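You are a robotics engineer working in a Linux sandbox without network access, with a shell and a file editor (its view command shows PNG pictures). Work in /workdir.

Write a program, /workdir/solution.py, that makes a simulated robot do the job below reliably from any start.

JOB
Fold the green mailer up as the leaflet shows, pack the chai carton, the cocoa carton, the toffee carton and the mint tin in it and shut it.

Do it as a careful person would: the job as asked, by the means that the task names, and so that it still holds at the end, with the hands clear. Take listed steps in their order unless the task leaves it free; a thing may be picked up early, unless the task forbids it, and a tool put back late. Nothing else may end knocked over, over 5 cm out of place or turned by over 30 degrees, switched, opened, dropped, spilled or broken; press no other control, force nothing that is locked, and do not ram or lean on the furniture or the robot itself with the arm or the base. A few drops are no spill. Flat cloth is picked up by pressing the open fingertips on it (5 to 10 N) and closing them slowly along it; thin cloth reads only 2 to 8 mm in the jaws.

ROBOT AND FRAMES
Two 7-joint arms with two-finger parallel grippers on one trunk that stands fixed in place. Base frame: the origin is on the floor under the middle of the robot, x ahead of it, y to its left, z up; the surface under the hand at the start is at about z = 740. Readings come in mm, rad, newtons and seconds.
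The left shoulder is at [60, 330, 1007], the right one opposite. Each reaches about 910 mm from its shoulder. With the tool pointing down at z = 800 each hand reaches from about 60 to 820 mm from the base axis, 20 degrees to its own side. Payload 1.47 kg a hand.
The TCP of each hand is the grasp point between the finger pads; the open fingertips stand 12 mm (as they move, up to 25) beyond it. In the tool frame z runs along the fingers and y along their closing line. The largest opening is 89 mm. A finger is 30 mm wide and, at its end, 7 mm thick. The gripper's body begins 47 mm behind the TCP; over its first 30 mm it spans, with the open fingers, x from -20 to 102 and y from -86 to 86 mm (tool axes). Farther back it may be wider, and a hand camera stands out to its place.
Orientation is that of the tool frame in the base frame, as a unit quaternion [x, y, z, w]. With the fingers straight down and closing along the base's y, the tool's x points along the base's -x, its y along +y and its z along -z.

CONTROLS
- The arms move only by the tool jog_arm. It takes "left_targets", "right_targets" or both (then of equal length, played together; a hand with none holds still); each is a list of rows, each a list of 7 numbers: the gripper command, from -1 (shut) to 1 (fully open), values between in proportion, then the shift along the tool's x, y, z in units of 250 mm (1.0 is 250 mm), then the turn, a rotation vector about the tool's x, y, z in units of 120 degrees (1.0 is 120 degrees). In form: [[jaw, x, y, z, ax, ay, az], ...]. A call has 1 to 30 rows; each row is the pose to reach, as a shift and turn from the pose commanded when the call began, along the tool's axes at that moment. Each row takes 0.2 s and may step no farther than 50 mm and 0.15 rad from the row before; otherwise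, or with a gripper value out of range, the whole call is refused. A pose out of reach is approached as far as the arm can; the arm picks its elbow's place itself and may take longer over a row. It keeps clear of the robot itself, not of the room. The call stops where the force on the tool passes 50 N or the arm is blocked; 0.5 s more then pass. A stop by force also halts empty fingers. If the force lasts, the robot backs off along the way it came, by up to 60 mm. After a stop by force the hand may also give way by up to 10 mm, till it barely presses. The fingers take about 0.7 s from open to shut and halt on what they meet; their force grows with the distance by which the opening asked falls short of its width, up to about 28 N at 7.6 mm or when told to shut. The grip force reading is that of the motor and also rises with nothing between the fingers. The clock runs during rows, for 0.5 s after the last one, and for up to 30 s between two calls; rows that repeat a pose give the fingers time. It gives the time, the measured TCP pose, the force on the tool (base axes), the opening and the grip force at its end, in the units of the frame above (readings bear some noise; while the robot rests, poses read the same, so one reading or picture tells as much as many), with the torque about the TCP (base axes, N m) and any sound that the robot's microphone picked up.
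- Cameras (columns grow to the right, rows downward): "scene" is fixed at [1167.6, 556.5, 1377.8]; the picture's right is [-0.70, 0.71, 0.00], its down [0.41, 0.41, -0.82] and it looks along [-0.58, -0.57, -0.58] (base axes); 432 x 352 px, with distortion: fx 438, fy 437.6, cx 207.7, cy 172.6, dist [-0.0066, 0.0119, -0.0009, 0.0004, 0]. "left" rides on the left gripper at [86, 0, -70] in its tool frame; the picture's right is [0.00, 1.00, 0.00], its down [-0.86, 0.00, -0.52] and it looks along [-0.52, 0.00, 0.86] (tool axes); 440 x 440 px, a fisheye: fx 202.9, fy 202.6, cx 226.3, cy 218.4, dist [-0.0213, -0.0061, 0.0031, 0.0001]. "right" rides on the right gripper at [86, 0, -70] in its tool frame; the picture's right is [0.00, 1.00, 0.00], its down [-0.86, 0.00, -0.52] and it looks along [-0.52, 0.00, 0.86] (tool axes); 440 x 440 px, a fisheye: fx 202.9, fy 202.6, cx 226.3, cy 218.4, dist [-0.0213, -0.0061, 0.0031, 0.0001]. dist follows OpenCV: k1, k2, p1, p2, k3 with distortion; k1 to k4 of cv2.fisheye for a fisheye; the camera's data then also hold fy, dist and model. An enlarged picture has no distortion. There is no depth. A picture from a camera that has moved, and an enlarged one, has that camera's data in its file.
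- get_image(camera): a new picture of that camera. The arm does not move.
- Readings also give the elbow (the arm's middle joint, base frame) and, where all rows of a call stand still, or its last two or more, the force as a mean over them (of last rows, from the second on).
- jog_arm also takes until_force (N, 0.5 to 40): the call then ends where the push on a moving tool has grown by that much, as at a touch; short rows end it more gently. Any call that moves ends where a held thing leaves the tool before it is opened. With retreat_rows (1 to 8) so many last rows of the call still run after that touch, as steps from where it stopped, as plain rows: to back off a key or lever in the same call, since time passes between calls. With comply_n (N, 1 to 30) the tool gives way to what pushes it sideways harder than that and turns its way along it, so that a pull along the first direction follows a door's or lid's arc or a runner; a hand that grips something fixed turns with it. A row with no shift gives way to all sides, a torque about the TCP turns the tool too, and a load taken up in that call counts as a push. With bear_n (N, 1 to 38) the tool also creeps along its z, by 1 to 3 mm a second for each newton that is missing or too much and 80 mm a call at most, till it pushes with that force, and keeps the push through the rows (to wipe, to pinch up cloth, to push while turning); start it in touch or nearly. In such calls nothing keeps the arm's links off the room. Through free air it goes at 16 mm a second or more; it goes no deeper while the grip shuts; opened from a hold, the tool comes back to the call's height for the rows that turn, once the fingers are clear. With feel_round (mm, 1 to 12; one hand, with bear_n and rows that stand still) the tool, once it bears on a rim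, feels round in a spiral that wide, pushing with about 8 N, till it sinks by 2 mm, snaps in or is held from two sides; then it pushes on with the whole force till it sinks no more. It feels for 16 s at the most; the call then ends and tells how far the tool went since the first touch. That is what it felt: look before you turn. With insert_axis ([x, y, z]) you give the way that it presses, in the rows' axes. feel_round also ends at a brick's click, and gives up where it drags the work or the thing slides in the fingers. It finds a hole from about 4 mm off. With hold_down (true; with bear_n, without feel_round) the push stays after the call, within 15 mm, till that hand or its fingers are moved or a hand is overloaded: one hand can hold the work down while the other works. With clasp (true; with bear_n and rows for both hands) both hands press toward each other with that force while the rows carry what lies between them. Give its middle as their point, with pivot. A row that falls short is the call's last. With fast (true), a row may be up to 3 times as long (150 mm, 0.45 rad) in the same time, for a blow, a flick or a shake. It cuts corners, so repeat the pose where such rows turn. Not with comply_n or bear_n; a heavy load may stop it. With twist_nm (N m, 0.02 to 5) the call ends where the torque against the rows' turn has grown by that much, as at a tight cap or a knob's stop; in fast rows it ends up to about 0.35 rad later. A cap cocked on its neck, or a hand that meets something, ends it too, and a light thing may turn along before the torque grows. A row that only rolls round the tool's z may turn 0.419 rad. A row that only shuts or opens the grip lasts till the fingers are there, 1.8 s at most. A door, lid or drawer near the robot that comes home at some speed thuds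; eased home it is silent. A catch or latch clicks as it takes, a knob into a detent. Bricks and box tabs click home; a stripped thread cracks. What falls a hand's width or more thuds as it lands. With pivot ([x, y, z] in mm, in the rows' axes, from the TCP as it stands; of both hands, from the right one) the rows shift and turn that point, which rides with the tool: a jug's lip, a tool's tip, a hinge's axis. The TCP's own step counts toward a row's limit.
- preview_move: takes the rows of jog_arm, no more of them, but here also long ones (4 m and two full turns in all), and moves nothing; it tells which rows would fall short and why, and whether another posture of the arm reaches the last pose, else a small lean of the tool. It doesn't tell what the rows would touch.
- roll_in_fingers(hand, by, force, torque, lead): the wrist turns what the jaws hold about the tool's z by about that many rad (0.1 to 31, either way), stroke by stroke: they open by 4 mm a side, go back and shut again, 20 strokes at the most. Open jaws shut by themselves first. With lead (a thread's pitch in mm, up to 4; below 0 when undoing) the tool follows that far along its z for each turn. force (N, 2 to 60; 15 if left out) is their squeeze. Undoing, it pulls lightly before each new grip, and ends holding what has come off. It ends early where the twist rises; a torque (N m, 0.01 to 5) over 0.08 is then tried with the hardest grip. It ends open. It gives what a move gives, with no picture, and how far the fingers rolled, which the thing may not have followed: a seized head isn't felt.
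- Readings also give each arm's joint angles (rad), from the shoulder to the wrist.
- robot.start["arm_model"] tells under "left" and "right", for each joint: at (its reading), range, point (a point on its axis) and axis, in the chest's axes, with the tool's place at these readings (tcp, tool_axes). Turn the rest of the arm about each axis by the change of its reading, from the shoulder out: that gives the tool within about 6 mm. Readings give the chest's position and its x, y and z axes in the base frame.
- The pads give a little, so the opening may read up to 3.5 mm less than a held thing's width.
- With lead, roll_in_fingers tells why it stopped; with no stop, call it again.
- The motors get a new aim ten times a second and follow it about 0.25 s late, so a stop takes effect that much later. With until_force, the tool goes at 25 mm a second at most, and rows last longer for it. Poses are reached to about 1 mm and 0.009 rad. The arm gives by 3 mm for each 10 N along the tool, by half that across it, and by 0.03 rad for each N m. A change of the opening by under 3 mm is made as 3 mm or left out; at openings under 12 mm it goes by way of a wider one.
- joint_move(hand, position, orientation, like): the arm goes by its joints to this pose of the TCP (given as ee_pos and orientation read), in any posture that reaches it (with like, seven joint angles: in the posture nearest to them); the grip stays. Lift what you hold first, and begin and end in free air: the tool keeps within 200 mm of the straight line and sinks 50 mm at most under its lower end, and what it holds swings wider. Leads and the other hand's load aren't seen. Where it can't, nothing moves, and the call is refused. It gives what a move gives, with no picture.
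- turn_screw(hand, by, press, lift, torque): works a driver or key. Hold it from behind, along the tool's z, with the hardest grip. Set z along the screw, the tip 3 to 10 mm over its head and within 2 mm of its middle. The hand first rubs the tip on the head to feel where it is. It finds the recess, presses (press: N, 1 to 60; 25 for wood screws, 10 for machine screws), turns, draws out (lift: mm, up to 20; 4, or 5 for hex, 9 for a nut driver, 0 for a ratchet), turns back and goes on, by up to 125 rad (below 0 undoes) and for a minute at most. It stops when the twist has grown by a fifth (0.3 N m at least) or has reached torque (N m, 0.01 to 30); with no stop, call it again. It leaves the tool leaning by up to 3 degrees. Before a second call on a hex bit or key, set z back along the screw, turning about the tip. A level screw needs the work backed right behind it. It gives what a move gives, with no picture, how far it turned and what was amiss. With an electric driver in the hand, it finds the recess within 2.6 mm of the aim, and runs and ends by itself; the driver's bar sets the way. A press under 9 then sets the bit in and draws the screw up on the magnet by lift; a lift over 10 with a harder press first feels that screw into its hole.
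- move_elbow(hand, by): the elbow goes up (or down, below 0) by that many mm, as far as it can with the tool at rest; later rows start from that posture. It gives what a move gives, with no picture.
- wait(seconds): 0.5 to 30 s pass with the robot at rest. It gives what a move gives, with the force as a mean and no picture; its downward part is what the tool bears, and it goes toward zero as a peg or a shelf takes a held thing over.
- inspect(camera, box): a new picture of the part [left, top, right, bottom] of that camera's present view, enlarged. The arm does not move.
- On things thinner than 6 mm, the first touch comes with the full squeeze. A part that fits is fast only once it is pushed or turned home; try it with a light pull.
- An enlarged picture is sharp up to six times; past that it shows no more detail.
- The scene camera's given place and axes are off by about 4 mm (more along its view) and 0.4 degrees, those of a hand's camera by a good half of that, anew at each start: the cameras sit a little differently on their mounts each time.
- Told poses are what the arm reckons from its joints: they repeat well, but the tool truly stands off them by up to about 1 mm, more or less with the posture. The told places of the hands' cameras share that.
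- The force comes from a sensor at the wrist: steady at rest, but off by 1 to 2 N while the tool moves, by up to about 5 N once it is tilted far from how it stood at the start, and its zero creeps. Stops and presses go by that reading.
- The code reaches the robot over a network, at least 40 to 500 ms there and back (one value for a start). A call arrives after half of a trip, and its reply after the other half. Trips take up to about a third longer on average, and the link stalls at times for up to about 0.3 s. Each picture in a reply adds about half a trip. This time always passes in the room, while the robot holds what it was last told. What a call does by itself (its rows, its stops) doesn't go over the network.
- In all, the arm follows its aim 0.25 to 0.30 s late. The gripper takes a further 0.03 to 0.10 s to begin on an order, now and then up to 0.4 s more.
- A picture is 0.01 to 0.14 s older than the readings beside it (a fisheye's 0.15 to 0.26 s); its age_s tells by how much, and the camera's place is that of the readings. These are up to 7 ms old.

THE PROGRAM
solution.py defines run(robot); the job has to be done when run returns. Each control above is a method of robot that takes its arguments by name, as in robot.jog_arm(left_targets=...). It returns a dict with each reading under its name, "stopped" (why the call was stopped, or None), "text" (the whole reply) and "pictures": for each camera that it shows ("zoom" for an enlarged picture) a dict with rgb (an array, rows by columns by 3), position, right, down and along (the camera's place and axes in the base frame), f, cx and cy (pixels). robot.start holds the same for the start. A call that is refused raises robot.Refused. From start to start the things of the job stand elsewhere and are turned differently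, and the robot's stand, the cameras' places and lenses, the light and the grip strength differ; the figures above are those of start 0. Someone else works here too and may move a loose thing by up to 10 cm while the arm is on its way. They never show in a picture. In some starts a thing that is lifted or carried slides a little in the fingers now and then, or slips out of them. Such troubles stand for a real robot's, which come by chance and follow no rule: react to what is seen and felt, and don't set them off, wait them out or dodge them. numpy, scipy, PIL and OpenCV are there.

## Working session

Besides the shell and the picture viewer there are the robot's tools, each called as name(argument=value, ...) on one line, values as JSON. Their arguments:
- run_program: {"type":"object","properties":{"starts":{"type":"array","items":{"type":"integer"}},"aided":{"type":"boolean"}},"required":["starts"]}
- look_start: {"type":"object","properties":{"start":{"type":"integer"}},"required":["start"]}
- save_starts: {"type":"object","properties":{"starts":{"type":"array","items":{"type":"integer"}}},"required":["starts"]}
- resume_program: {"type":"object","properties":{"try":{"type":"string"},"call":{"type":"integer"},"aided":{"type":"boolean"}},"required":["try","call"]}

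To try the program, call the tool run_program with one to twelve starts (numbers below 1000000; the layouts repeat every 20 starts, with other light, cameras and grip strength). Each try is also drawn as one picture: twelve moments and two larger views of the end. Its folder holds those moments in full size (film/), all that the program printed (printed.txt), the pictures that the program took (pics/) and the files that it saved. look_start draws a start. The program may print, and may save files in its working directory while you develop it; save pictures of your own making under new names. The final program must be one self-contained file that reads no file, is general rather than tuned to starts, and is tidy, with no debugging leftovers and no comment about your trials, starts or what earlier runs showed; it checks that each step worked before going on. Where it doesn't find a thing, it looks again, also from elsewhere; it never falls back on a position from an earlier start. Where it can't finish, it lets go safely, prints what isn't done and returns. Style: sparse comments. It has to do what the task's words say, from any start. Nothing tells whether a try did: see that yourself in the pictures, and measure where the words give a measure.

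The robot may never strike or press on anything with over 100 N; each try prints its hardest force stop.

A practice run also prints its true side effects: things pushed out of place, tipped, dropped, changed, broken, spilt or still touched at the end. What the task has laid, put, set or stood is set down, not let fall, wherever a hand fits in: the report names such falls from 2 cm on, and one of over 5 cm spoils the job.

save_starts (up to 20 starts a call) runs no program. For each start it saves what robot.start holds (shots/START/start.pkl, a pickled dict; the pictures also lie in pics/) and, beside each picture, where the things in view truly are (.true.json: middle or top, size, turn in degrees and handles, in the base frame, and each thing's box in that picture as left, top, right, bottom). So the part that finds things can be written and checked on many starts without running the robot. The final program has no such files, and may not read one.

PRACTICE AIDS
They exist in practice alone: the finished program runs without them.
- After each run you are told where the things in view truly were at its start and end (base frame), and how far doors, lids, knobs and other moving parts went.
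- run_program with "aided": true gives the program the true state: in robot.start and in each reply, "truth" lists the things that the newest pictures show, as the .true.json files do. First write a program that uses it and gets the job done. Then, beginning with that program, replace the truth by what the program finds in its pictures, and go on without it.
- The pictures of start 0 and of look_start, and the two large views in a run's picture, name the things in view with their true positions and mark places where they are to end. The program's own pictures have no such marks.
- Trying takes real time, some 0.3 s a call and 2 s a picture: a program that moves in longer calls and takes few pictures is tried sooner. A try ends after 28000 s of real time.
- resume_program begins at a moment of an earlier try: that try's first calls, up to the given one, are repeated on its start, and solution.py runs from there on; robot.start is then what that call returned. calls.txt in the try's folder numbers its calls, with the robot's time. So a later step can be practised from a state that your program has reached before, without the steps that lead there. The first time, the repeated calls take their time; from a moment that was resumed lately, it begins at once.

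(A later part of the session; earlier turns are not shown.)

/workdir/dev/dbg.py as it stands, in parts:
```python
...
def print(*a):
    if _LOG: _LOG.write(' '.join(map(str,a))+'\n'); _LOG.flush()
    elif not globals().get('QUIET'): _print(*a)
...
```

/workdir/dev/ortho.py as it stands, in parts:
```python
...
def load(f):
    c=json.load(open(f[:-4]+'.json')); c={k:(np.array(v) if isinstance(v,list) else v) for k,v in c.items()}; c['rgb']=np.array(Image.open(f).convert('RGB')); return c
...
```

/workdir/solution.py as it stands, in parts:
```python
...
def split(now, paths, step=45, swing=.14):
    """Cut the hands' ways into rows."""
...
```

run_program(starts=[2010,2011,2012,2013,2014,2015,2016,2017,2018,2019], aided=false)

```text
start 2010: the program ran to its end; ended at 723 s after 450 calls; force stops 0; side effects: none; picture: runs/044_start2010/film.png
truly, at the start (base frame, mm): green mailer middle [629.0, 88.0, 741.0], turned 48.0 degrees; chai carton middle [877.0, 187.0, 751.0], turned 166.0 degrees; green mailer inside top [626.0, 90.0, 743.0], turned 48.0 degrees; cocoa carton middle [823.0, -1.0, 750.0], turned 124.0 degrees; toffee carton middle [803.0, -198.0, 750.0], turned 148.0 degrees; mint tin middle [747.0, -95.0, 749.0], turned -2.0 degrees; green mailer left lid wing middle [445.0, 122.0, 741.0], turned to 0.0 degrees (shut 90.0, open 0.0); green mailer tuck flap middle [455.0, 245.0, 741.0], turned to -0.0 degrees (shut 90.0, open 0.0); green mailer lid middle [511.0, 195.0, 741.0], turned to -0.0 degrees (shut 90.0, open 0.0); green mailer left back ear middle [498.0, 61.0, 741.0], turned to 0.0 degrees (shut 90.0, open 0.0); green mailer back wall middle [569.0, 142.0, 741.0], turned to -0.0 degrees (shut 90.0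, open 0.0); green mailer right lid wing middle [576.0, 268.0, 741.0], turned to 0.0 degrees (shut 90.0, open 0.0); green mailer left outer wall middle [550.0, 1.0, 741.0], turned to -0.0 degrees (shut 90.0, open 0.0); green mailer left wall top middle [528.0, -23.0, 741.0], turned to -0.0 degrees (shut 90.0, open 0.0); green mailer right back ear middle [642.0, 220.0, 741.0], turned to 0.0 degrees (shut 90.0, open 0.0); green mailer left inner wall middle [507.0, -47.0, 741.0], turned to -0.0 degrees (shut 90.0, open 0.0)
truly, at the end (base frame, mm): green mailer right wall top middle [471.0, 201.0, 800.0], turned to 89.7 degrees (shut 90.0, open 0.0); leaflet middle [530.0, -343.0, 873.0], turned -179.0 degrees; green mailer right outer wall middle [471.0, 204.0, 771.0], turned to 89.5 degrees (shut 90.0, open 0.0); green mailer lid middle [470.0, 116.0, 798.0], turned to 90.7 degrees (shut 90.0, open 0.0); green mailer front wall middle [522.0, 115.0, 770.0], turned to 89.3 degrees (shut 90.0, open 0.0); green mailer tuck flap middle [519.0, 115.0, 771.0], turned to 88.9 degrees (shut 90.0, open 0.0); green mailer left wall top middle [469.0, 31.0, 800.0], turned to 88.4 degrees (shut 90.0, open 0.0); green mailer left inner wall middle [469.0, 34.0, 772.0], turned to 90.9 degrees (shut 90.0, open 0.0); green mailer left outer wall middle [469.0, 27.0, 771.0], turned to 89.5 degrees (shut 90.0, open 0.0)
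truly, parts that move: green mailer left lid wing turns from 90 (shut) to 0 (open) degrees: 0 at the start, 0 to 163.8 on the way, 94.4 at the end; green mailer tuck flap turns from 90 (shut) to 0 (open) degrees: -0 at the start, -0.5 to 122.7 on the way, 88.9 at the end; green mailer lid turns from 90 (shut) to 0 (open) degrees: -0 at the start, -0.6 to 90.7 on the way, 90.7 at the end; green mailer left back ear turns from 90 (shut) to 0 (open) degrees: 0 at the start, -1.3 to 157.3 on the way, 89.5 at the end; green mailer back wall turns from 90 (shut) to 0 (open) degrees: -0 at the start, -0.1 to 136.4 on the way, 91.1 at the end; green mailer right lid wing turns from 90 (shut) to 0 (open) degrees: 0 at the start, 0 to 163.9 on the way, 93.6 at the end; green mailer left outer wall turns from 90 (shut) to 0 (open) degrees: -0 at the start, -0 to 90.5 on the way, 89.5 at the end; green mailer left wall top turns from 90 (shut) to 0 (open) degrees: -0 at the start, -0 to 94.8 on the way, 88.4 at the end
The mailer is folded, packed and shut.

start 2011: the program ran to its end; ended at 887 s after 443 calls; force stops 0; side effects: none; picture: runs/044_start2011/film.png
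truly, at the start (base frame, mm): green mailer middle [519.0, 27.0, 741.0], turned -176.0 degrees; chai carton middle [895.0, 85.0, 751.0], turned -79.0 degrees; green mailer inside top [519.0, 23.0, 743.0], turned -176.0 degrees; cocoa carton middle [817.0, 12.0, 750.0], turned 172.0 degrees; toffee carton middle [723.0, -213.0, 750.0], turned -119.0 degrees; mint tin middle [707.0, -91.0, 749.0], turned -19.0 degrees; green mailer right front ear middle [406.0, 98.0, 741.0], turned to -0.0 degrees (shut 90.0, open 0.0); green mailer front wall middle [513.0, 107.0, 741.0], turned to 0.0 degrees (shut 90.0, open 0.0); green mailer right lid wing middle [433.0, -140.0, 741.0], turned to 0.0 degrees (shut 90.0, open 0.0); green mailer right outer wall middle [402.0, 18.0, 741.0], turned to -0.0 degrees (shut 90.0, open 0.0); green mailer right wall top middle [369.0, 16.0, 741.0], turned to -0.0 degrees (shut 90.0, open 0.0); green mailer tuck flap middle [536.0, -207.0, 741.0], turned to -0.0 degrees (shut 90.0, open 0.0); green mailer lid middle [530.0, -132.0, 741.0], turned to -0.0 degrees (shut 90.0, open 0.0); green mailer right back ear middle [417.0, -60.0, 741.0], turned to 0.0 degrees (shut 90.0, open 0.0); green mailer right inner wall middle [338.0, 13.0, 741.0], turned to -0.0 degrees (shut 90.0, open 0.0); green mailer left front ear middle [620.0, 113.0, 741.0], turned to -0.0 degrees (shut 90.0, open 0.0)
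truly, at the end (base frame, mm): green mailer right wall top middle [484.0, 100.0, 799.0], turned to 90.6 degrees (shut 90.0, open 0.0); leaflet middle [582.0, -430.0, 873.0], turned 179.0 degrees; green mailer right outer wall middle [484.0, 103.0, 771.0], turned to 89.5 degrees (shut 90.0, open 0.0); green mailer right lid wing middle [483.0, 90.0, 776.0], turned to 94.7 degrees (shut 90.0, open 0.0); green mailer lid middle [484.0, 15.0, 797.0], turned to 91.4 degrees (shut 90.0, open 0.0); green mailer front wall middle [537.0, 16.0, 770.0], turned to 89.3 degrees (shut 90.0, open 0.0); green mailer left wall top middle [486.0, -70.0, 800.0], turned to 87.8 degrees (shut 90.0, open 0.0); green mailer left inner wall middle [486.0, -66.0, 772.0], turned to 91.5 degrees (shut 90.0, open 0.0); green mailer left outer wall middle [486.0, -74.0, 771.0], turned to 89.5 degrees (shut 90.0, open 0.0)
truly, parts that move: green mailer right front ear turns from 90 (shut) to 0 (open) degrees: -0 at the start, -27.8 to 160.5 on the way, 89.4 at the end; green mailer front wall turns from 90 (shut) to 0 (open) degrees: 0 at the start, -0.1 to 148.3 on the way, 89.3 at the end; green mailer right lid wing turns from 90 (shut) to 0 (open) degrees: 0 at the start, 0 to 162.9 on the way, 94.7 at the end; green mailer right outer wall turns from 90 (shut) to 0 (open) degrees: -0 at the start, -4.4 to 90.5 on the way, 89.5 at the end; green mailer right wall top turns from 90 (shut) to 0 (open) degrees: -0 at the start, -1.4 to 99.4 on the way, 90.6 at the end; green mailer tuck flap turns from 90 (shut) to 0 (open) degrees: -0 at the start, -0 to 122.7 on the way, 88.1 at the end; green mailer lid turns from 90 (shut) to 0 (open) degrees: -0 at the start, -1 to 91.5 on the way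, 91.4 at the end; green mailer right back ear turns from 90 (shut) to 0 (open) degrees: 0 at the start, -0.9 to 156.3 on the way, 89.4 at the end
The mailer is folded, packed and shut.

start 2012: the program ran to its end; ended at 775 s after 504 calls; force stops 0; side effects: none; picture: runs/044_start2012/film.png
truly, at the start (base frame, mm): green mailer middle [610.0, 74.0, 741.0], turned 67.0 degrees; chai carton middle [813.0, 168.0, 751.0], turned 165.0 degrees; green mailer inside top [606.0, 75.0, 743.0], turned 67.0 degrees; cocoa carton middle [811.0, 38.0, 750.0], turned 162.0 degrees; toffee carton middle [776.0, -57.0, 750.0], turned 162.0 degrees; mint tin middle [743.0, -146.0, 749.0], turned -93.0 degrees; green mailer right lid wing middle [502.0, 227.0, 741.0], turned to 0.0 degrees (shut 90.0, open 0.0); leaflet middle [579.0, -322.0, 873.0], turned -178.0 degrees; green mailer tuck flap middle [394.0, 167.0, 741.0], turned to -0.0 degrees (shut 90.0, open 0.0); green mailer lid middle [463.0, 137.0, 741.0], turned to -0.0 degrees (shut 90.0, open 0.0); green mailer right back ear middle [580.0, 204.0, 741.0], turned to 0.0 degrees (shut 90.0, open 0.0); green mailer left inner wall middle [538.0, -93.0, 741.0], turned to -0.0 degrees (shut 90.0, open 0.0); green mailer back wall middle [536.0, 106.0, 741.0], turned to -0.0 degrees (shut 90.0, open 0.0); green mailer left wall top middle [550.0, -64.0, 741.0], turned to -0.0 degrees (shut 90.0, open 0.0); green mailer right outer wall middle [656.0, 182.0, 741.0], turned to -0.0 degrees (shut 90.0, open 0.0); green mailer right wall top middle [669.0, 211.0, 741.0], turned to -0.0 degrees (shut 90.0, open 0.0)
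truly, at the end (base frame, mm): leaflet middle [579.0, -322.0, 873.0], turned -178.0 degrees; green mailer right wall top middle [468.0, 201.0, 800.0], turned to 89.6 degrees (shut 90.0, open 0.0); green mailer right outer wall middle [468.0, 204.0, 771.0], turned to 89.5 degrees (shut 90.0, open 0.0); green mailer right lid wing middle [467.0, 192.0, 777.0], turned to 92.8 degrees (shut 90.0, open 0.0); green mailer lid middle [466.0, 116.0, 798.0], turned to 90.5 degrees (shut 90.0, open 0.0); green mailer front wall middle [519.0, 115.0, 770.0], turned to 89.2 degrees (shut 90.0, open 0.0); green mailer left wall top middle [465.0, 31.0, 800.0], turned to 86.6 degrees (shut 90.0, open 0.0); green mailer left inner wall middle [465.0, 34.0, 772.0], turned to 92.7 degrees (shut 90.0, open 0.0); green mailer left outer wall middle [465.0, 27.0, 771.0], turned to 89.5 degrees (shut 90.0, open 0.0)
truly, parts that move: green mailer right lid wing turns from 90 (shut) to 0 (open) degrees: 0 at the start, 0 to 161.6 on the way, 92.8 at the end; green mailer tuck flap turns from 90 (shut) to 0 (open) degrees: -0 at the start, -0 to 123 on the way, 89.1 at the end; green mailer lid turns from 90 (shut) to 0 (open) degrees: -0 at the start, -0.6 to 90.5 on the way, 90.5 at the end; green mailer right back ear turns from 90 (shut) to 0 (open) degrees: 0 at the start, -0.9 to 154.4 on the way, 89.8 at the end; green mailer left inner wall turns from 90 (shut) to 0 (open) degrees: -0 at the start, -0 to 110.6 on the way, 92.7 at the end; green mailer back wall turns from 90 (shut) to 0 (open) degrees: -0 at the start, -0.1 to 136.4 on the way, 91.2 at the end; green mailer left wall top turns from 90 (shut) to 0 (open) degrees: -0 at the start, -0 to 92.2 on the way, 86.6 at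 the end; green mailer right outer wall turns from 90 (shut) to 0 (open) degrees: -0 at the start, -4 to 90.5 on the way, 89.5 at the end
The mailer is folded, packed and shut.

start 2013: the program ran to its end; ended at 684 s after 439 calls; force stops 0; side effects: none; picture: runs/044_start2013/film.png
truly, at the start (base frame, mm): green mailer middle [500.0, 158.0, 741.0], turned -178.0 degrees; chai carton middle [818.0, 134.0, 751.0], turned -131.0 degrees; green mailer inside top [500.0, 154.0, 743.0], turned -178.0 degrees; cocoa carton middle [671.0, -167.0, 750.0], turned -156.0 degrees; toffee carton middle [842.0, -145.0, 750.0], turned -173.0 degrees; mint tin middle [718.0, 16.0, 749.0], turned 24.0 degrees; green mailer tuck flap middle [510.0, -76.0, 741.0], turned to -0.0 degrees (shut 90.0, open 0.0); green mailer right front ear middle [389.0, 233.0, 741.0], turned to -0.0 degrees (shut 90.0, open 0.0); green mailer right lid wing middle [409.0, -6.0, 741.0], turned to 0.0 degrees (shut 90.0, open 0.0); green mailer right outer wall middle [383.0, 153.0, 741.0], turned to -0.0 degrees (shut 90.0, open 0.0); green mailer lid middle [507.0, -1.0, 741.0], turned to -0.0 degrees (shut 90.0, open 0.0); green mailer right wall top middle [350.0, 152.0, 741.0], turned to -0.0 degrees (shut 90.0, open 0.0); green mailer front wall middle [497.0, 238.0, 741.0], turned to -0.0 degrees (shut 90.0, open 0.0); green mailer right inner wall middle [319.0, 150.0, 741.0], turned to -0.0 degrees (shut 90.0, open 0.0); leaflet middle [597.0, -337.0, 873.0], turned 177.0 degrees; green mailer right back ear middle [396.0, 75.0, 741.0], turned to 0.0 degrees (shut 90.0, open 0.0)
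truly, at the end (base frame, mm): leaflet middle [597.0, -337.0, 873.0], turned 177.0 degrees; green mailer right wall top middle [472.0, 197.0, 799.0], turned to 91.0 degrees (shut 90.0, open 0.0); green mailer right outer wall middle [472.0, 200.0, 771.0], turned to 89.5 degrees (shut 90.0, open 0.0); green mailer lid middle [471.0, 112.0, 797.0], turned to 91.4 degrees (shut 90.0, open 0.0); green mailer front wall middle [523.0, 111.0, 770.0], turned to 89.3 degrees (shut 90.0, open 0.0); green mailer left wall top middle [471.0, 27.0, 800.0], turned to 88.6 degrees (shut 90.0, open 0.0); green mailer left inner wall middle [471.0, 30.0, 771.0], turned to 90.7 degrees (shut 90.0, open 0.0); green mailer left outer wall middle [471.0, 23.0, 771.0], turned to 89.5 degrees (shut 90.0, open 0.0)
truly, parts that move: green mailer tuck flap turns from 90 (shut) to 0 (open) degrees: -0 at the start, -0.1 to 122.3 on the way, 88.2 at the end; green mailer right front ear turns from 90 (shut) to 0 (open) degrees: -0 at the start, -27.8 to 158.6 on the way, 89.4 at the end; green mailer right lid wing turns from 90 (shut) to 0 (open) degrees: 0 at the start, 0 to 167.7 on the way, 95.7 at the end; green mailer right outer wall turns from 90 (shut) to 0 (open) degrees: -0 at the start, -4.4 to 90.5 on the way, 89.5 at the end; green mailer lid turns from 90 (shut) to 0 (open) degrees: -0 at the start, -0.9 to 91.4 on the way, 91.4 at the end; green mailer right wall top turns from 90 (shut) to 0 (open) degrees: -0 at the start, -1.4 to 99.3 on the way, 91 at the end; green mailer front wall turns from 90 (shut) to 0 (open) degrees: -0 at the start, -0 to 148.4 on the way, 89.3 at the end; green mailer right inner wall turns from 90 (shut) to 0 (open) degrees: -0 at the start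, -1 to 109 on the way, 88.3 at the end
The mailer is folded, packed and shut.

start 2014: the program ran to its end; ended at 817 s after 463 calls; force stops 0; side effects: none; picture: runs/044_start2014/film.png
truly, at the start (base frame, mm): green mailer middle [535.0, 80.0, 741.0], turned -169.0 degrees; chai carton middle [807.0, -165.0, 751.0], turned -14.0 degrees; green mailer inside top [536.0, 76.0, 743.0], turned -169.0 degrees; cocoa carton middle [815.0, 82.0, 750.0], turned -63.0 degrees; toffee carton middle [850.0, 178.0, 750.0], turned -92.0 degrees; mint tin middle [796.0, -40.0, 749.0], turned 173.0 degrees; leaflet middle [556.0, -337.0, 873.0], turned -176.0 degrees; green mailer right front ear middle [415.0, 137.0, 741.0], turned to -0.0 degrees (shut 90.0, open 0.0); green mailer right lid wing middle [470.0, -95.0, 741.0], turned to 0.0 degrees (shut 90.0, open 0.0); green mailer front wall middle [520.0, 159.0, 741.0], turned to 0.0 degrees (shut 90.0, open 0.0); green mailer right outer wall middle [420.0, 58.0, 741.0], turned to -0.0 degrees (shut 90.0, open 0.0); green mailer right wall top middle [388.0, 52.0, 741.0], turned to -0.0 degrees (shut 90.0, open 0.0); green mailer tuck flap middle [580.0, -150.0, 741.0], turned to -0.0 degrees (shut 90.0, open 0.0); green mailer right back ear middle [445.0, -18.0, 741.0], turned to 0.0 degrees (shut 90.0, open 0.0); green mailer right inner wall middle [357.0, 46.0, 741.0], turned to -0.0 degrees (shut 90.0, open 0.0); green mailer lid middle [566.0, -77.0, 741.0], turned to -0.0 degrees (shut 90.0, open 0.0)
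truly, at the end (base frame, mm): green mailer right wall top middle [471.0, 199.0, 800.0], turned to 90.2 degrees (shut 90.0, open 0.0); leaflet middle [556.0, -337.0, 873.0], turned -176.0 degrees; green mailer right outer wall middle [471.0, 202.0, 771.0], turned to 89.5 degrees (shut 90.0, open 0.0); green mailer lid middle [470.0, 114.0, 798.0], turned to 91.0 degrees (shut 90.0, open 0.0); green mailer front wall middle [522.0, 113.0, 770.0], turned to 89.3 degrees (shut 90.0, open 0.0); green mailer left wall top middle [470.0, 29.0, 800.0], turned to 88.7 degrees (shut 90.0, open 0.0); green mailer left inner wall middle [470.0, 32.0, 771.0], turned to 90.6 degrees (shut 90.0, open 0.0); green mailer left outer wall middle [470.0, 25.0, 771.0], turned to 89.5 degrees (shut 90.0, open 0.0)
truly, parts that move: green mailer right front ear turns from 90 (shut) to 0 (open) degrees: -0 at the start, -27.8 to 160.7 on the way, 89.5 at the end; green mailer right lid wing turns from 90 (shut) to 0 (open) degrees: 0 at the start, 0 to 165.8 on the way, 95 at the end; green mailer front wall turns from 90 (shut) to 0 (open) degrees: 0 at the start, -0.2 to 148.5 on the way, 89.3 at the end; green mailer right outer wall turns from 90 (shut) to 0 (open) degrees: -0 at the start, -4.1 to 90.5 on the way, 89.5 at the end; green mailer right wall top turns from 90 (shut) to 0 (open) degrees: -0 at the start, -1.3 to 99.1 on the way, 90.2 at the end; green mailer tuck flap turns from 90 (shut) to 0 (open) degrees: -0 at the start, -0.7 to 122 on the way, 88.6 at the end; green mailer right back ear turns from 90 (shut) to 0 (open) degrees: 0 at the start, -4.5 to 154.6 on the way, 89.4 at the end; green mailer right inner wall turns from 90 (shut) to 0 (open) degrees: -0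 at the start, -1 to 109 on the way, 89.1 at the end
The mailer is folded, packed and shut.

start 2015: the program ran to its end; ended at 698 s after 436 calls; force stops 0; side effects: none; picture: runs/044_start2015/film.png
truly, at the start (base frame, mm): green mailer middle [565.0, 4.0, 741.0], turned 41.0 degrees; chai carton middle [737.0, -76.0, 751.0], turned -86.0 degrees; green mailer inside top [562.0, 7.0, 743.0], turned 41.0 degrees; cocoa carton middle [814.0, -73.0, 750.0], turned 79.0 degrees; toffee carton middle [717.0, -267.0, 750.0], turned -94.0 degrees; mint tin middle [680.0, -164.0, 749.0], turned 36.0 degrees; leaflet middle [513.0, -429.0, 873.0], turned 176.0 degrees; green mailer left front ear middle [536.0, -126.0, 741.0], turned to -0.0 degrees (shut 90.0, open 0.0); green mailer lid middle [461.0, 124.0, 741.0], turned to -0.0 degrees (shut 90.0, open 0.0); green mailer left inner wall middle [428.0, -115.0, 741.0], turned to -0.0 degrees (shut 90.0, open 0.0); green mailer tuck flap middle [411.0, 181.0, 741.0], turned to -0.0 degrees (shut 90.0, open 0.0); green mailer left wall top middle [452.0, -94.0, 741.0], turned to -0.0 degrees (shut 90.0, open 0.0); green mailer left outer wall middle [476.0, -73.0, 741.0], turned to -0.0 degrees (shut 90.0, open 0.0); green mailer left lid wing middle [386.0, 60.0, 741.0], turned to 0.0 degrees (shut 90.0, open 0.0); green mailer back wall middle [512.0, 65.0, 741.0], turned to -0.0 degrees (shut 90.0, open 0.0); green mailer right lid wing middle [534.0, 189.0, 741.0], turned to -0.0 degrees (shut 90.0, open 0.0)
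truly, at the end (base frame, mm): green mailer right wall top middle [486.0, 99.0, 799.0], turned to 91.8 degrees (shut 90.0, open 0.0); green mailer right outer wall middle [486.0, 103.0, 771.0], turned to 89.5 degrees (shut 90.0, open 0.0); leaflet middle [513.0, -429.0, 873.0], turned 176.0 degrees; green mailer right lid wing middle [485.0, 90.0, 776.0], turned to 93.7 degrees (shut 90.0, open 0.0); green mailer lid middle [486.0, 14.0, 797.0], turned to 91.3 degrees (shut 90.0, open 0.0); green mailer front wall middle [538.0, 14.0, 770.0], turned to 89.3 degrees (shut 90.0, open 0.0); green mailer left wall top middle [487.0, -71.0, 800.0], turned to 88.0 degrees (shut 90.0, open 0.0); green mailer left inner wall middle [487.0, -67.0, 772.0], turned to 91.3 degrees (shut 90.0, open 0.0); green mailer left outer wall middle [487.0, -75.0, 771.0], turned to 89.5 degrees (shut 90.0, open 0.0)
truly, parts that move: green mailer left front ear turns from 90 (shut) to 0 (open) degrees: -0 at the start, -27.8 to 158.8 on the way, 89.4 at the end; green mailer lid turns from 90 (shut) to 0 (open) degrees: -0 at the start, -0.9 to 91.4 on the way, 91.3 at the end; green mailer left inner wall turns from 90 (shut) to 0 (open) degrees: -0 at the start, -0 to 110.9 on the way, 91.3 at the end; green mailer tuck flap turns from 90 (shut) to 0 (open) degrees: -0 at the start, -0 to 123.3 on the way, 88.2 at the end; green mailer left wall top turns from 90 (shut) to 0 (open) degrees: -0 at the start, -0 to 95.5 on the way, 88 at the end; green mailer left outer wall turns from 90 (shut) to 0 (open) degrees: -0 at the start, -0.9 to 90.5 on the way, 89.5 at the end; green mailer left lid wing turns from 90 (shut) to 0 (open) degrees: 0 at the start, 0 to 164.3 on the way, 94.1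 at the end; green mailer back wall turns from 90 (shut) to 0 (open) degrees: -0 at the start, -0.1 to 136.7 on the way, 91.1 at the end
The mailer is folded, packed and shut.

start 2016: the program ran to its end; ended at 791 s after 486 calls; force stops 0; side effects: none; picture: runs/044_start2016/film.png
truly, at the start (base frame, mm): green mailer middle [623.0, 38.0, 741.0], turned 101.0 degrees; chai carton middle [850.0, 76.0, 751.0], turned 135.0 degrees; green mailer inside top [619.0, 37.0, 743.0], turned 101.0 degrees; cocoa carton middle [792.0, -52.0, 750.0], turned -126.0 degrees; toffee carton middle [923.0, 232.0, 750.0], turned -65.0 degrees; mint tin middle [860.0, -184.0, 749.0], turned 154.0 degrees; green mailer right lid wing middle [447.0, 103.0, 741.0], turned to 0.0 degrees (shut 90.0, open 0.0); green mailer right back ear middle [524.0, 128.0, 741.0], turned to 0.0 degrees (shut 90.0, open 0.0); green mailer lid middle [466.0, 7.0, 741.0], turned to -0.0 degrees (shut 90.0, open 0.0); green mailer right wall top middle [594.0, 185.0, 741.0], turned to -0.0 degrees (shut 90.0, open 0.0); green mailer right inner wall middle [588.0, 216.0, 741.0], turned to -0.0 degrees (shut 90.0, open 0.0); green mailer right outer wall middle [600.0, 153.0, 741.0], turned to -0.0 degrees (shut 90.0, open 0.0); green mailer tuck flap middle [392.0, -7.0, 741.0], turned to -0.0 degrees (shut 90.0, open 0.0); green mailer back wall middle [543.0, 22.0, 741.0], turned to -0.0 degrees (shut 90.0, open 0.0); leaflet middle [588.0, -276.0, 873.0], turned 177.0 degrees; green mailer right front ear middle [680.0, 158.0, 741.0], turned to -0.0 degrees (shut 90.0, open 0.0)
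truly, at the end (base frame, mm): leaflet middle [588.0, -280.0, 873.0], turned 176.0 degrees; green mailer right wall top middle [467.0, 219.0, 799.0], turned to 93.0 degrees (shut 90.0, open 0.0); green mailer right outer wall middle [467.0, 222.0, 771.0], turned to 89.5 degrees (shut 90.0, open 0.0); green mailer lid middle [466.0, 134.0, 798.0], turned to 90.0 degrees (shut 90.0, open 0.0); green mailer front wall middle [518.0, 133.0, 770.0], turned to 89.2 degrees (shut 90.0, open 0.0); green mailer left wall top middle [465.0, 48.0, 800.0], turned to 88.7 degrees (shut 90.0, open 0.0)
truly, parts that move: green mailer right lid wing turns from 90 (shut) to 0 (open) degrees: 0 at the start, 0 to 161.6 on the way, 93.1 at the end; green mailer right back ear turns from 90 (shut) to 0 (open) degrees: 0 at the start, -0.8 to 158.2 on the way, 89.4 at the end; green mailer lid turns from 90 (shut) to 0 (open) degrees: -0 at the start, -0.6 to 90.1 on the way, 90 at the end; green mailer right wall top turns from 90 (shut) to 0 (open) degrees: -0 at the start, -1.5 to 99.3 on the way, 93 at the end; green mailer right inner wall turns from 90 (shut) to 0 (open) degrees: -0 at the start, -1.1 to 102.5 on the way, 86.3 at the end; green mailer right outer wall turns from 90 (shut) to 0 (open) degrees: -0 at the start, -4.2 to 90.5 on the way, 89.5 at the end; green mailer tuck flap turns from 90 (shut) to 0 (open) degrees: -0 at the start, -1.1 to 122.2 on the way, 89.6 at the end; green mailer back wall turns from 90 (shut) to 0 (open) degrees: -0 at the start, -0.2 to 136.4 on the way, 91.1 at the end
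The mailer is folded, packed and shut.

start 2017: the program ran to its end; ended at 762 s after 430 calls; force stops 0; side effects: none; picture: runs/044_start2017/film.png
truly, at the start (base frame, mm): green mailer middle [447.0, 65.0, 741.0], turned 157.0 degrees; chai carton middle [767.0, 6.0, 751.0], turned 3.0 degrees; green mailer inside top [446.0, 61.0, 743.0], turned 157.0 degrees; cocoa carton middle [664.0, -119.0, 750.0], turned 152.0 degrees; toffee carton middle [817.0, -86.0, 750.0], turned 84.0 degrees; mint tin middle [674.0, 156.0, 749.0], turned 37.0 degrees; green mailer right front ear middle [379.0, 179.0, 741.0], turned to -0.0 degrees (shut 90.0, open 0.0); green mailer front wall middle [478.0, 139.0, 741.0], turned to 0.0 degrees (shut 90.0, open 0.0); green mailer right outer wall middle [339.0, 110.0, 741.0], turned to -0.0 degrees (shut 90.0, open 0.0); leaflet middle [613.0, -301.0, 873.0], turned -179.0 degrees; green mailer right wall top middle [309.0, 123.0, 741.0], turned to -0.0 degrees (shut 90.0, open 0.0); green mailer tuck flap middle [356.0, -152.0, 741.0], turned to -0.0 degrees (shut 90.0, open 0.0); green mailer left lid wing middle [476.0, -121.0, 741.0], turned to 0.0 degrees (shut 90.0, open 0.0); green mailer right inner wall middle [280.0, 135.0, 741.0], turned to -0.0 degrees (shut 90.0, open 0.0); green mailer lid middle [386.0, -82.0, 741.0], turned to -0.0 degrees (shut 90.0, open 0.0); green mailer left front ear middle [577.0, 96.0, 741.0], turned to -0.0 degrees (shut 90.0, open 0.0)
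truly, at the end (base frame, mm): leaflet middle [613.0, -301.0, 873.0], turned -179.0 degrees; green mailer right wall top middle [471.0, 222.0, 799.0], turned to 91.0 degrees (shut 90.0, open 0.0); green mailer right outer wall middle [471.0, 225.0, 771.0], turned to 89.5 degrees (shut 90.0, open 0.0); green mailer lid middle [470.0, 137.0, 797.0], turned to 91.3 degrees (shut 90.0, open 0.0); green mailer front wall middle [522.0, 136.0, 770.0], turned to 89.4 degrees (shut 90.0, open 0.0); green mailer back wall middle [419.0, 137.0, 771.0], turned to 91.0 degrees (shut 90.0, open 0.0); green mailer left wall top middle [470.0, 51.0, 800.0], turned to 88.5 degrees (shut 90.0, open 0.0); cardamom pot middle [850.0, 155.0, 777.0], turned -171.0 degrees; green mailer left inner wall middle [470.0, 55.0, 772.0], turned to 90.8 degrees (shut 90.0, open 0.0)
truly, parts that move: green mailer right front ear turns from 90 (shut) to 0 (open) degrees: -0 at the start, -27.8 to 160.3 on the way, 89.4 at the end; green mailer front wall turns from 90 (shut) to 0 (open) degrees: 0 at the start, -0.1 to 148.6 on the way, 89.4 at the end; green mailer right outer wall turns from 90 (shut) to 0 (open) degrees: -0 at the start, -4.1 to 90.5 on the way, 89.5 at the end; green mailer right wall top turns from 90 (shut) to 0 (open) degrees: -0 at the start, -1.3 to 99.2 on the way, 91 at the end; green mailer tuck flap turns from 90 (shut) to 0 (open) degrees: -0 at the start, -0.3 to 123 on the way, 88.2 at the end; green mailer left lid wing turns from 90 (shut) to 0 (open) degrees: 0 at the start, 0 to 162 on the way, 93.8 at the end; green mailer right inner wall turns from 90 (shut) to 0 (open) degrees: -0 at the start, -0.9 to 108.7 on the way, 88.3 at the end; green mailer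 lid turns from 90 (shut) to 0 (open) degrees: -0 at the start, -0.6 to 91.4 on the way, 91.3 at the end
The mailer is folded, packed and shut.

start 2018: the program ran to its end; ended at 701 s after 418 calls; force stops 0; side effects: none; picture: runs/044_start2018/film.png
truly, at the start (base frame, mm): green mailer middle [543.0, 44.0, 741.0], turned 178.0 degrees; chai carton middle [750.0, 139.0, 751.0], turned 95.0 degrees; green mailer inside top [543.0, 40.0, 743.0], turned 178.0 degrees; cocoa carton middle [807.0, -36.0, 750.0], turned 136.0 degrees; toffee carton middle [827.0, -174.0, 750.0], turned -116.0 degrees; mint tin middle [712.0, -78.0, 749.0], turned -126.0 degrees; green mailer right lid wing middle [439.0, -112.0, 741.0], turned to 0.0 degrees (shut 90.0, open 0.0); leaflet middle [511.0, -338.0, 873.0], turned 177.0 degrees; green mailer lid middle [537.0, -115.0, 741.0], turned to -0.0 degrees (shut 90.0, open 0.0); green mailer tuck flap middle [535.0, -190.0, 741.0], turned to -0.0 degrees (shut 90.0, open 0.0); green mailer right back ear middle [433.0, -31.0, 741.0], turned to 0.0 degrees (shut 90.0, open 0.0); green mailer back wall middle [540.0, -36.0, 741.0], turned to -0.0 degrees (shut 90.0, open 0.0); green mailer right front ear middle [439.0, 127.0, 741.0], turned to -0.0 degrees (shut 90.0, open 0.0); green mailer right outer wall middle [426.0, 49.0, 741.0], turned to -0.0 degrees (shut 90.0, open 0.0); green mailer left lid wing middle [635.0, -119.0, 741.0], turned to 0.0 degrees (shut 90.0, open 0.0); green mailer right wall top middle [393.0, 50.0, 741.0], turned to -0.0 degrees (shut 90.0, open 0.0)
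truly, at the end (base frame, mm): green mailer right wall top middle [471.0, 199.0, 800.0], turned to 88.6 degrees (shut 90.0, open 0.0); leaflet middle [511.0, -338.0, 873.0], turned 177.0 degrees; green mailer right outer wall middle [471.0, 202.0, 771.0], turned to 89.5 degrees (shut 90.0, open 0.0); green mailer right inner wall middle [471.0, 195.0, 771.0], turned to 90.7 degrees (shut 90.0, open 0.0); green mailer lid middle [471.0, 113.0, 798.0], turned to 90.1 degrees (shut 90.0, open 0.0); green mailer tuck flap middle [521.0, 114.0, 772.0], turned to 89.5 degrees (shut 90.0, open 0.0); green mailer front wall middle [524.0, 114.0, 770.0], turned to 89.2 degrees (shut 90.0, open 0.0); green mailer back wall middle [421.0, 113.0, 771.0], turned to 91.2 degrees (shut 90.0, open 0.0); green mailer left wall top middle [472.0, 28.0, 800.0], turned to 88.5 degrees (shut 90.0, open 0.0); green mailer left inner wall middle [472.0, 32.0, 772.0], turned to 90.7 degrees (shut 90.0, open 0.0); green mailer left outer wall middle [472.0, 25.0, 771.0], turned to 89.5 degrees (shut 90.0, open 0.0)
truly, parts that move: green mailer right lid wing turns from 90 (shut) to 0 (open) degrees: 0 at the start, 0 to 162.8 on the way, 93.4 at the end; green mailer lid turns from 90 (shut) to 0 (open) degrees: -0 at the start, -1.3 to 90.2 on the way, 90.1 at the end; green mailer tuck flap turns from 90 (shut) to 0 (open) degrees: -0 at the start, -0 to 123.1 on the way, 89.5 at the end; green mailer right back ear turns from 90 (shut) to 0 (open) degrees: 0 at the start, -1.1 to 157.3 on the way, 89.4 at the end; green mailer back wall turns from 90 (shut) to 0 (open) degrees: -0 at the start, -0 to 136.6 on the way, 91.2 at the end; green mailer right front ear turns from 90 (shut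) to 0 (open) degrees: -0 at the start, -27.8 to 160.3 on the way, 89.4 at the end; green mailer right outer wall turns from 90 (shut) to 0 (open) degrees: -0 at the start, -3.8 to 90.5 on the way, 89.5 at the end; green mailer left lid wing turns from 90 (shut) to 0 (open) degrees: 0 at the start, 0 to 162.6 on the way, 93 at the end
The mailer is folded, packed and shut.

start 2019: the program ran to its end; ended at 663 s after 415 calls; force stops 0; side effects: none; picture: runs/044_start2019/film.png
truly, at the start (base frame, mm): green mailer middle [504.0, 48.0, 741.0], turned 147.0 degrees; chai carton middle [766.0, 135.0, 751.0], turned -157.0 degrees; green mailer inside top [502.0, 44.0, 743.0], turned 147.0 degrees; cocoa carton middle [679.0, 159.0, 750.0], turned -88.0 degrees; toffee carton middle [785.0, -103.0, 750.0], turned 154.0 degrees; mint tin middle [814.0, 41.0, 749.0], turned -12.0 degrees; leaflet middle [528.0, -313.0, 873.0], turned -176.0 degrees; green mailer tuck flap middle [378.0, -150.0, 741.0], turned to -0.0 degrees (shut 90.0, open 0.0); green mailer left lid wing middle [501.0, -140.0, 741.0], turned to 0.0 degrees (shut 90.0, open 0.0); green mailer lid middle [418.0, -87.0, 741.0], turned to -0.0 degrees (shut 90.0, open 0.0); green mailer back wall middle [461.0, -20.0, 741.0], turned to -0.0 degrees (shut 90.0, open 0.0); green mailer left back ear middle [552.0, -77.0, 741.0], turned to 0.0 degrees (shut 90.0, open 0.0); green mailer right front ear middle [456.0, 172.0, 741.0], turned to -0.0 degrees (shut 90.0, open 0.0); green mailer right inner wall middle [351.0, 145.0, 741.0], turned to -0.0 degrees (shut 90.0, open 0.0); green mailer right lid wing middle [335.0, -34.0, 741.0], turned to 0.0 degrees (shut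 90.0, open 0.0); green mailer right wall top middle [378.0, 128.0, 741.0], turned to -0.0 degrees (shut 90.0, open 0.0)
truly, at the end (base frame, mm): green mailer right wall top middle [471.0, 196.0, 800.0], turned to 89.9 degrees (shut 90.0, open 0.0); leaflet middle [528.0, -313.0, 873.0], turned -176.0 degrees; green mailer right outer wall middle [471.0, 200.0, 771.0], turned to 89.5 degrees (shut 90.0, open 0.0); green mailer right lid wing middle [470.0, 187.0, 777.0], turned to 94.2 degrees (shut 90.0, open 0.0); green mailer lid middle [470.0, 111.0, 798.0], turned to 90.5 degrees (shut 90.0, open 0.0); green mailer front wall middle [522.0, 111.0, 770.0], turned to 89.3 degrees (shut 90.0, open 0.0); green mailer left wall top middle [469.0, 26.0, 800.0], turned to 87.5 degrees (shut 90.0, open 0.0); green mailer left inner wall middle [469.0, 30.0, 772.0], turned to 91.7 degrees (shut 90.0, open 0.0); green mailer left outer wall middle [469.0, 23.0, 771.0], turned to 89.5 degrees (shut 90.0, open 0.0)
truly, parts that move: green mailer tuck flap turns from 90 (shut) to 0 (open) degrees: -0 at the start, -0.3 to 122.8 on the way, 89.1 at the end; green mailer left lid wing turns from 90 (shut) to 0 (open) degrees: 0 at the start, 0 to 162.9 on the way, 94.1 at the end; green mailer lid turns from 90 (shut) to 0 (open) degrees: -0 at the start, -0.7 to 90.6 on the way, 90.5 at the end; green mailer back wall turns from 90 (shut) to 0 (open) degrees: -0 at the start, -0.1 to 136.3 on the way, 91.1 at the end; green mailer left back ear turns from 90 (shut) to 0 (open) degrees: 0 at the start, -1.4 to 155.9 on the way, 89.5 at the end; green mailer right front ear turns from 90 (shut) to 0 (open) degrees: -0 at the start, -27.8 to 160.2 on the way, 89.4 at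 the end; green mailer right inner wall turns from 90 (shut) to 0 (open) degrees: -0 at the start, -1 to 109 on the way, 89.3 at the end; green mailer right lid wing turns from 90 (shut) to 0 (open) degrees: 0 at the start, 0 to 163.3 on the way, 94.2 at the end
The mailer is folded, packed and shut.
```

```bash
cd /workdir && cp solution.py dev/solution_044.py && cat > /tmp/t.py <<'E'
import glob,json,numpy as np
from PIL import Image,ImageDraw
sheet=Image.new('RGB',(5*300,4*200))
for i,run in enumerate(sorted(glob.glob('runs/044_*'))):
    F=sorted(glob.glob(run+'/pics/*.json'),key=lambda f:int(f.split('/')[-1].split('_')[0]))[3:]; seq='';last=None
    for k in range(0,len(F),3):
        L,R=[json.load(open(f)) for f in F[k+1:k+3]]
        if abs(L['position'][0]-R['position'][0])<5 and L['position'][0]>690 and abs(L['position'][1]-R['position'][1]-260)<8: seq+='G'
        for c,f in ((L,F[k+1]),(R,F[k+2])):
            if abs(c['along'][0]+.63)<.02 and abs(c['along'][2]+.775)<.02 and abs(c['along'][1])<.04:
                if 895<c['position'][2]<912: seq+='c'
                elif 912<c['position'][2]<935: seq+='P'; last=f
    print(run[-4:],seq)
    a=Image.open(last[:-4]+'png').crop((70,110,370,310))
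    s=json.load(open(F[-3])); y=15 if run[-2:] in('11','15') else 120; d=np.array([475,y,775])-s['position']; z=d@s['along']; u,v=s['cx']+s['f']*(d@s['right'])/z,s['cy']+s['f']*(d@s['down'])/z
    b=Image.open(F[-3][:-4]+'png').crop((u-75,v-50,u+75,v+50)).resize((300,200),Image.LANCZOS)
    for j,im in enumerate((a,b)):
        ImageDraw.Draw(im).text((3,3),run[-4:],fill='yellow'); sheet.paste(im,(i%5*300,(i//5*2+j)*200))
sheet.point(lambda v:255*(v/255)**.7).save('/tmp/m.png')
E
python3 /tmp/t.py
```

```text
2010 GcPcPcPcP
2011 GcPGcPcPcGcP
2012 GcPGcPcPGcP
2013 GcPGcPcPcP
2014 GcPcGcPcPcP
2015 GcPcPcPcP
2016 GGcPcPcPcP
2017 GcPcPcPGcP
2018 GcPGcPcPcP
2019 GcPcPcPcP
```

View /tmp/m.png

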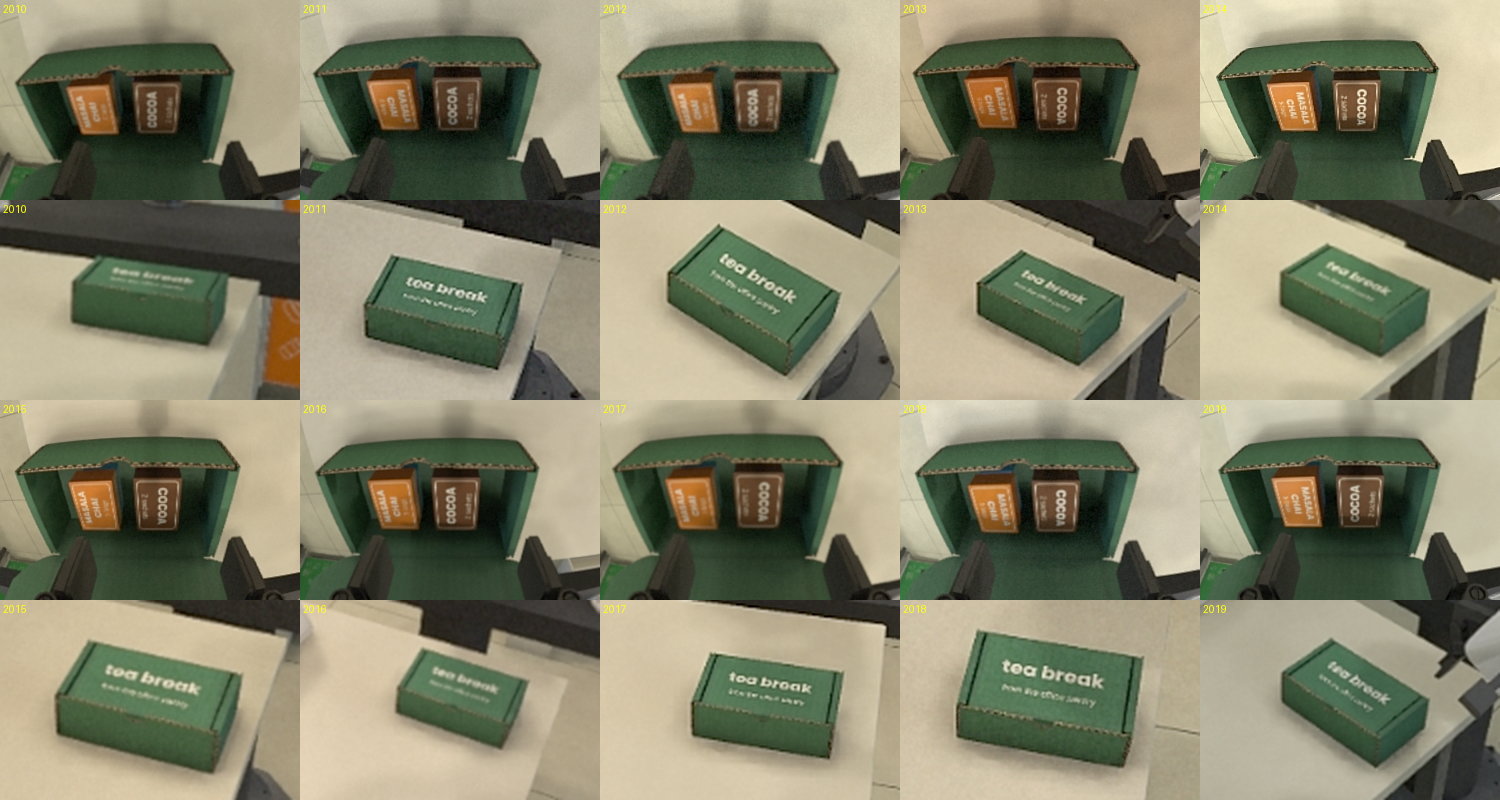

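```bash
cd /workdir && cat > /tmp/t.py <<'E'
import glob,json,numpy as np
from PIL import Image,ImageDraw
tiles=[]
for i,run in enumerate(sorted(glob.glob('runs/044_*'))):
    F=sorted(glob.glob(run+'/pics/*.json'),key=lambda f:int(f.split('/')[-1].split('_')[0]))[3:]; g=0
    calls=[l.split() for l in open(run+'/calls.txt') if l[0].isdigit()]; img=[int(c[0]) for c in calls if 'get_image' in c]
    for k in range(0,len(F),3):
        L,R=[json.load(open(f)) for f in F[k+1:k+3]]
        if abs(L['position'][0]-R['position'][0])<5 and L['position'][0]>690 and abs(L['position'][1]-R['position'][1]-260)<8:
            g+=1
            if g>1:
                f=min(F[k-2:k],key=lambda f:json.load(open(f))['position'][2]); im=Image.open(f[:-4]+'png').crop((40,40,400,360)).resize((270,240))
                ImageDraw.Draw(im).text((3,3),'%s calls between %d'%(run[-4:],img[k]-img[k-1]-1),fill='red'); tiles.append(im)
sheet=Image.new('RGB',(5*270,480))
for i,t in enumerate(tiles): sheet.paste(t,(i%5*270,i//5*240))
sheet.save('/tmp/m.png')
E
python3 /tmp/t.py
```

```text
(no output)
```

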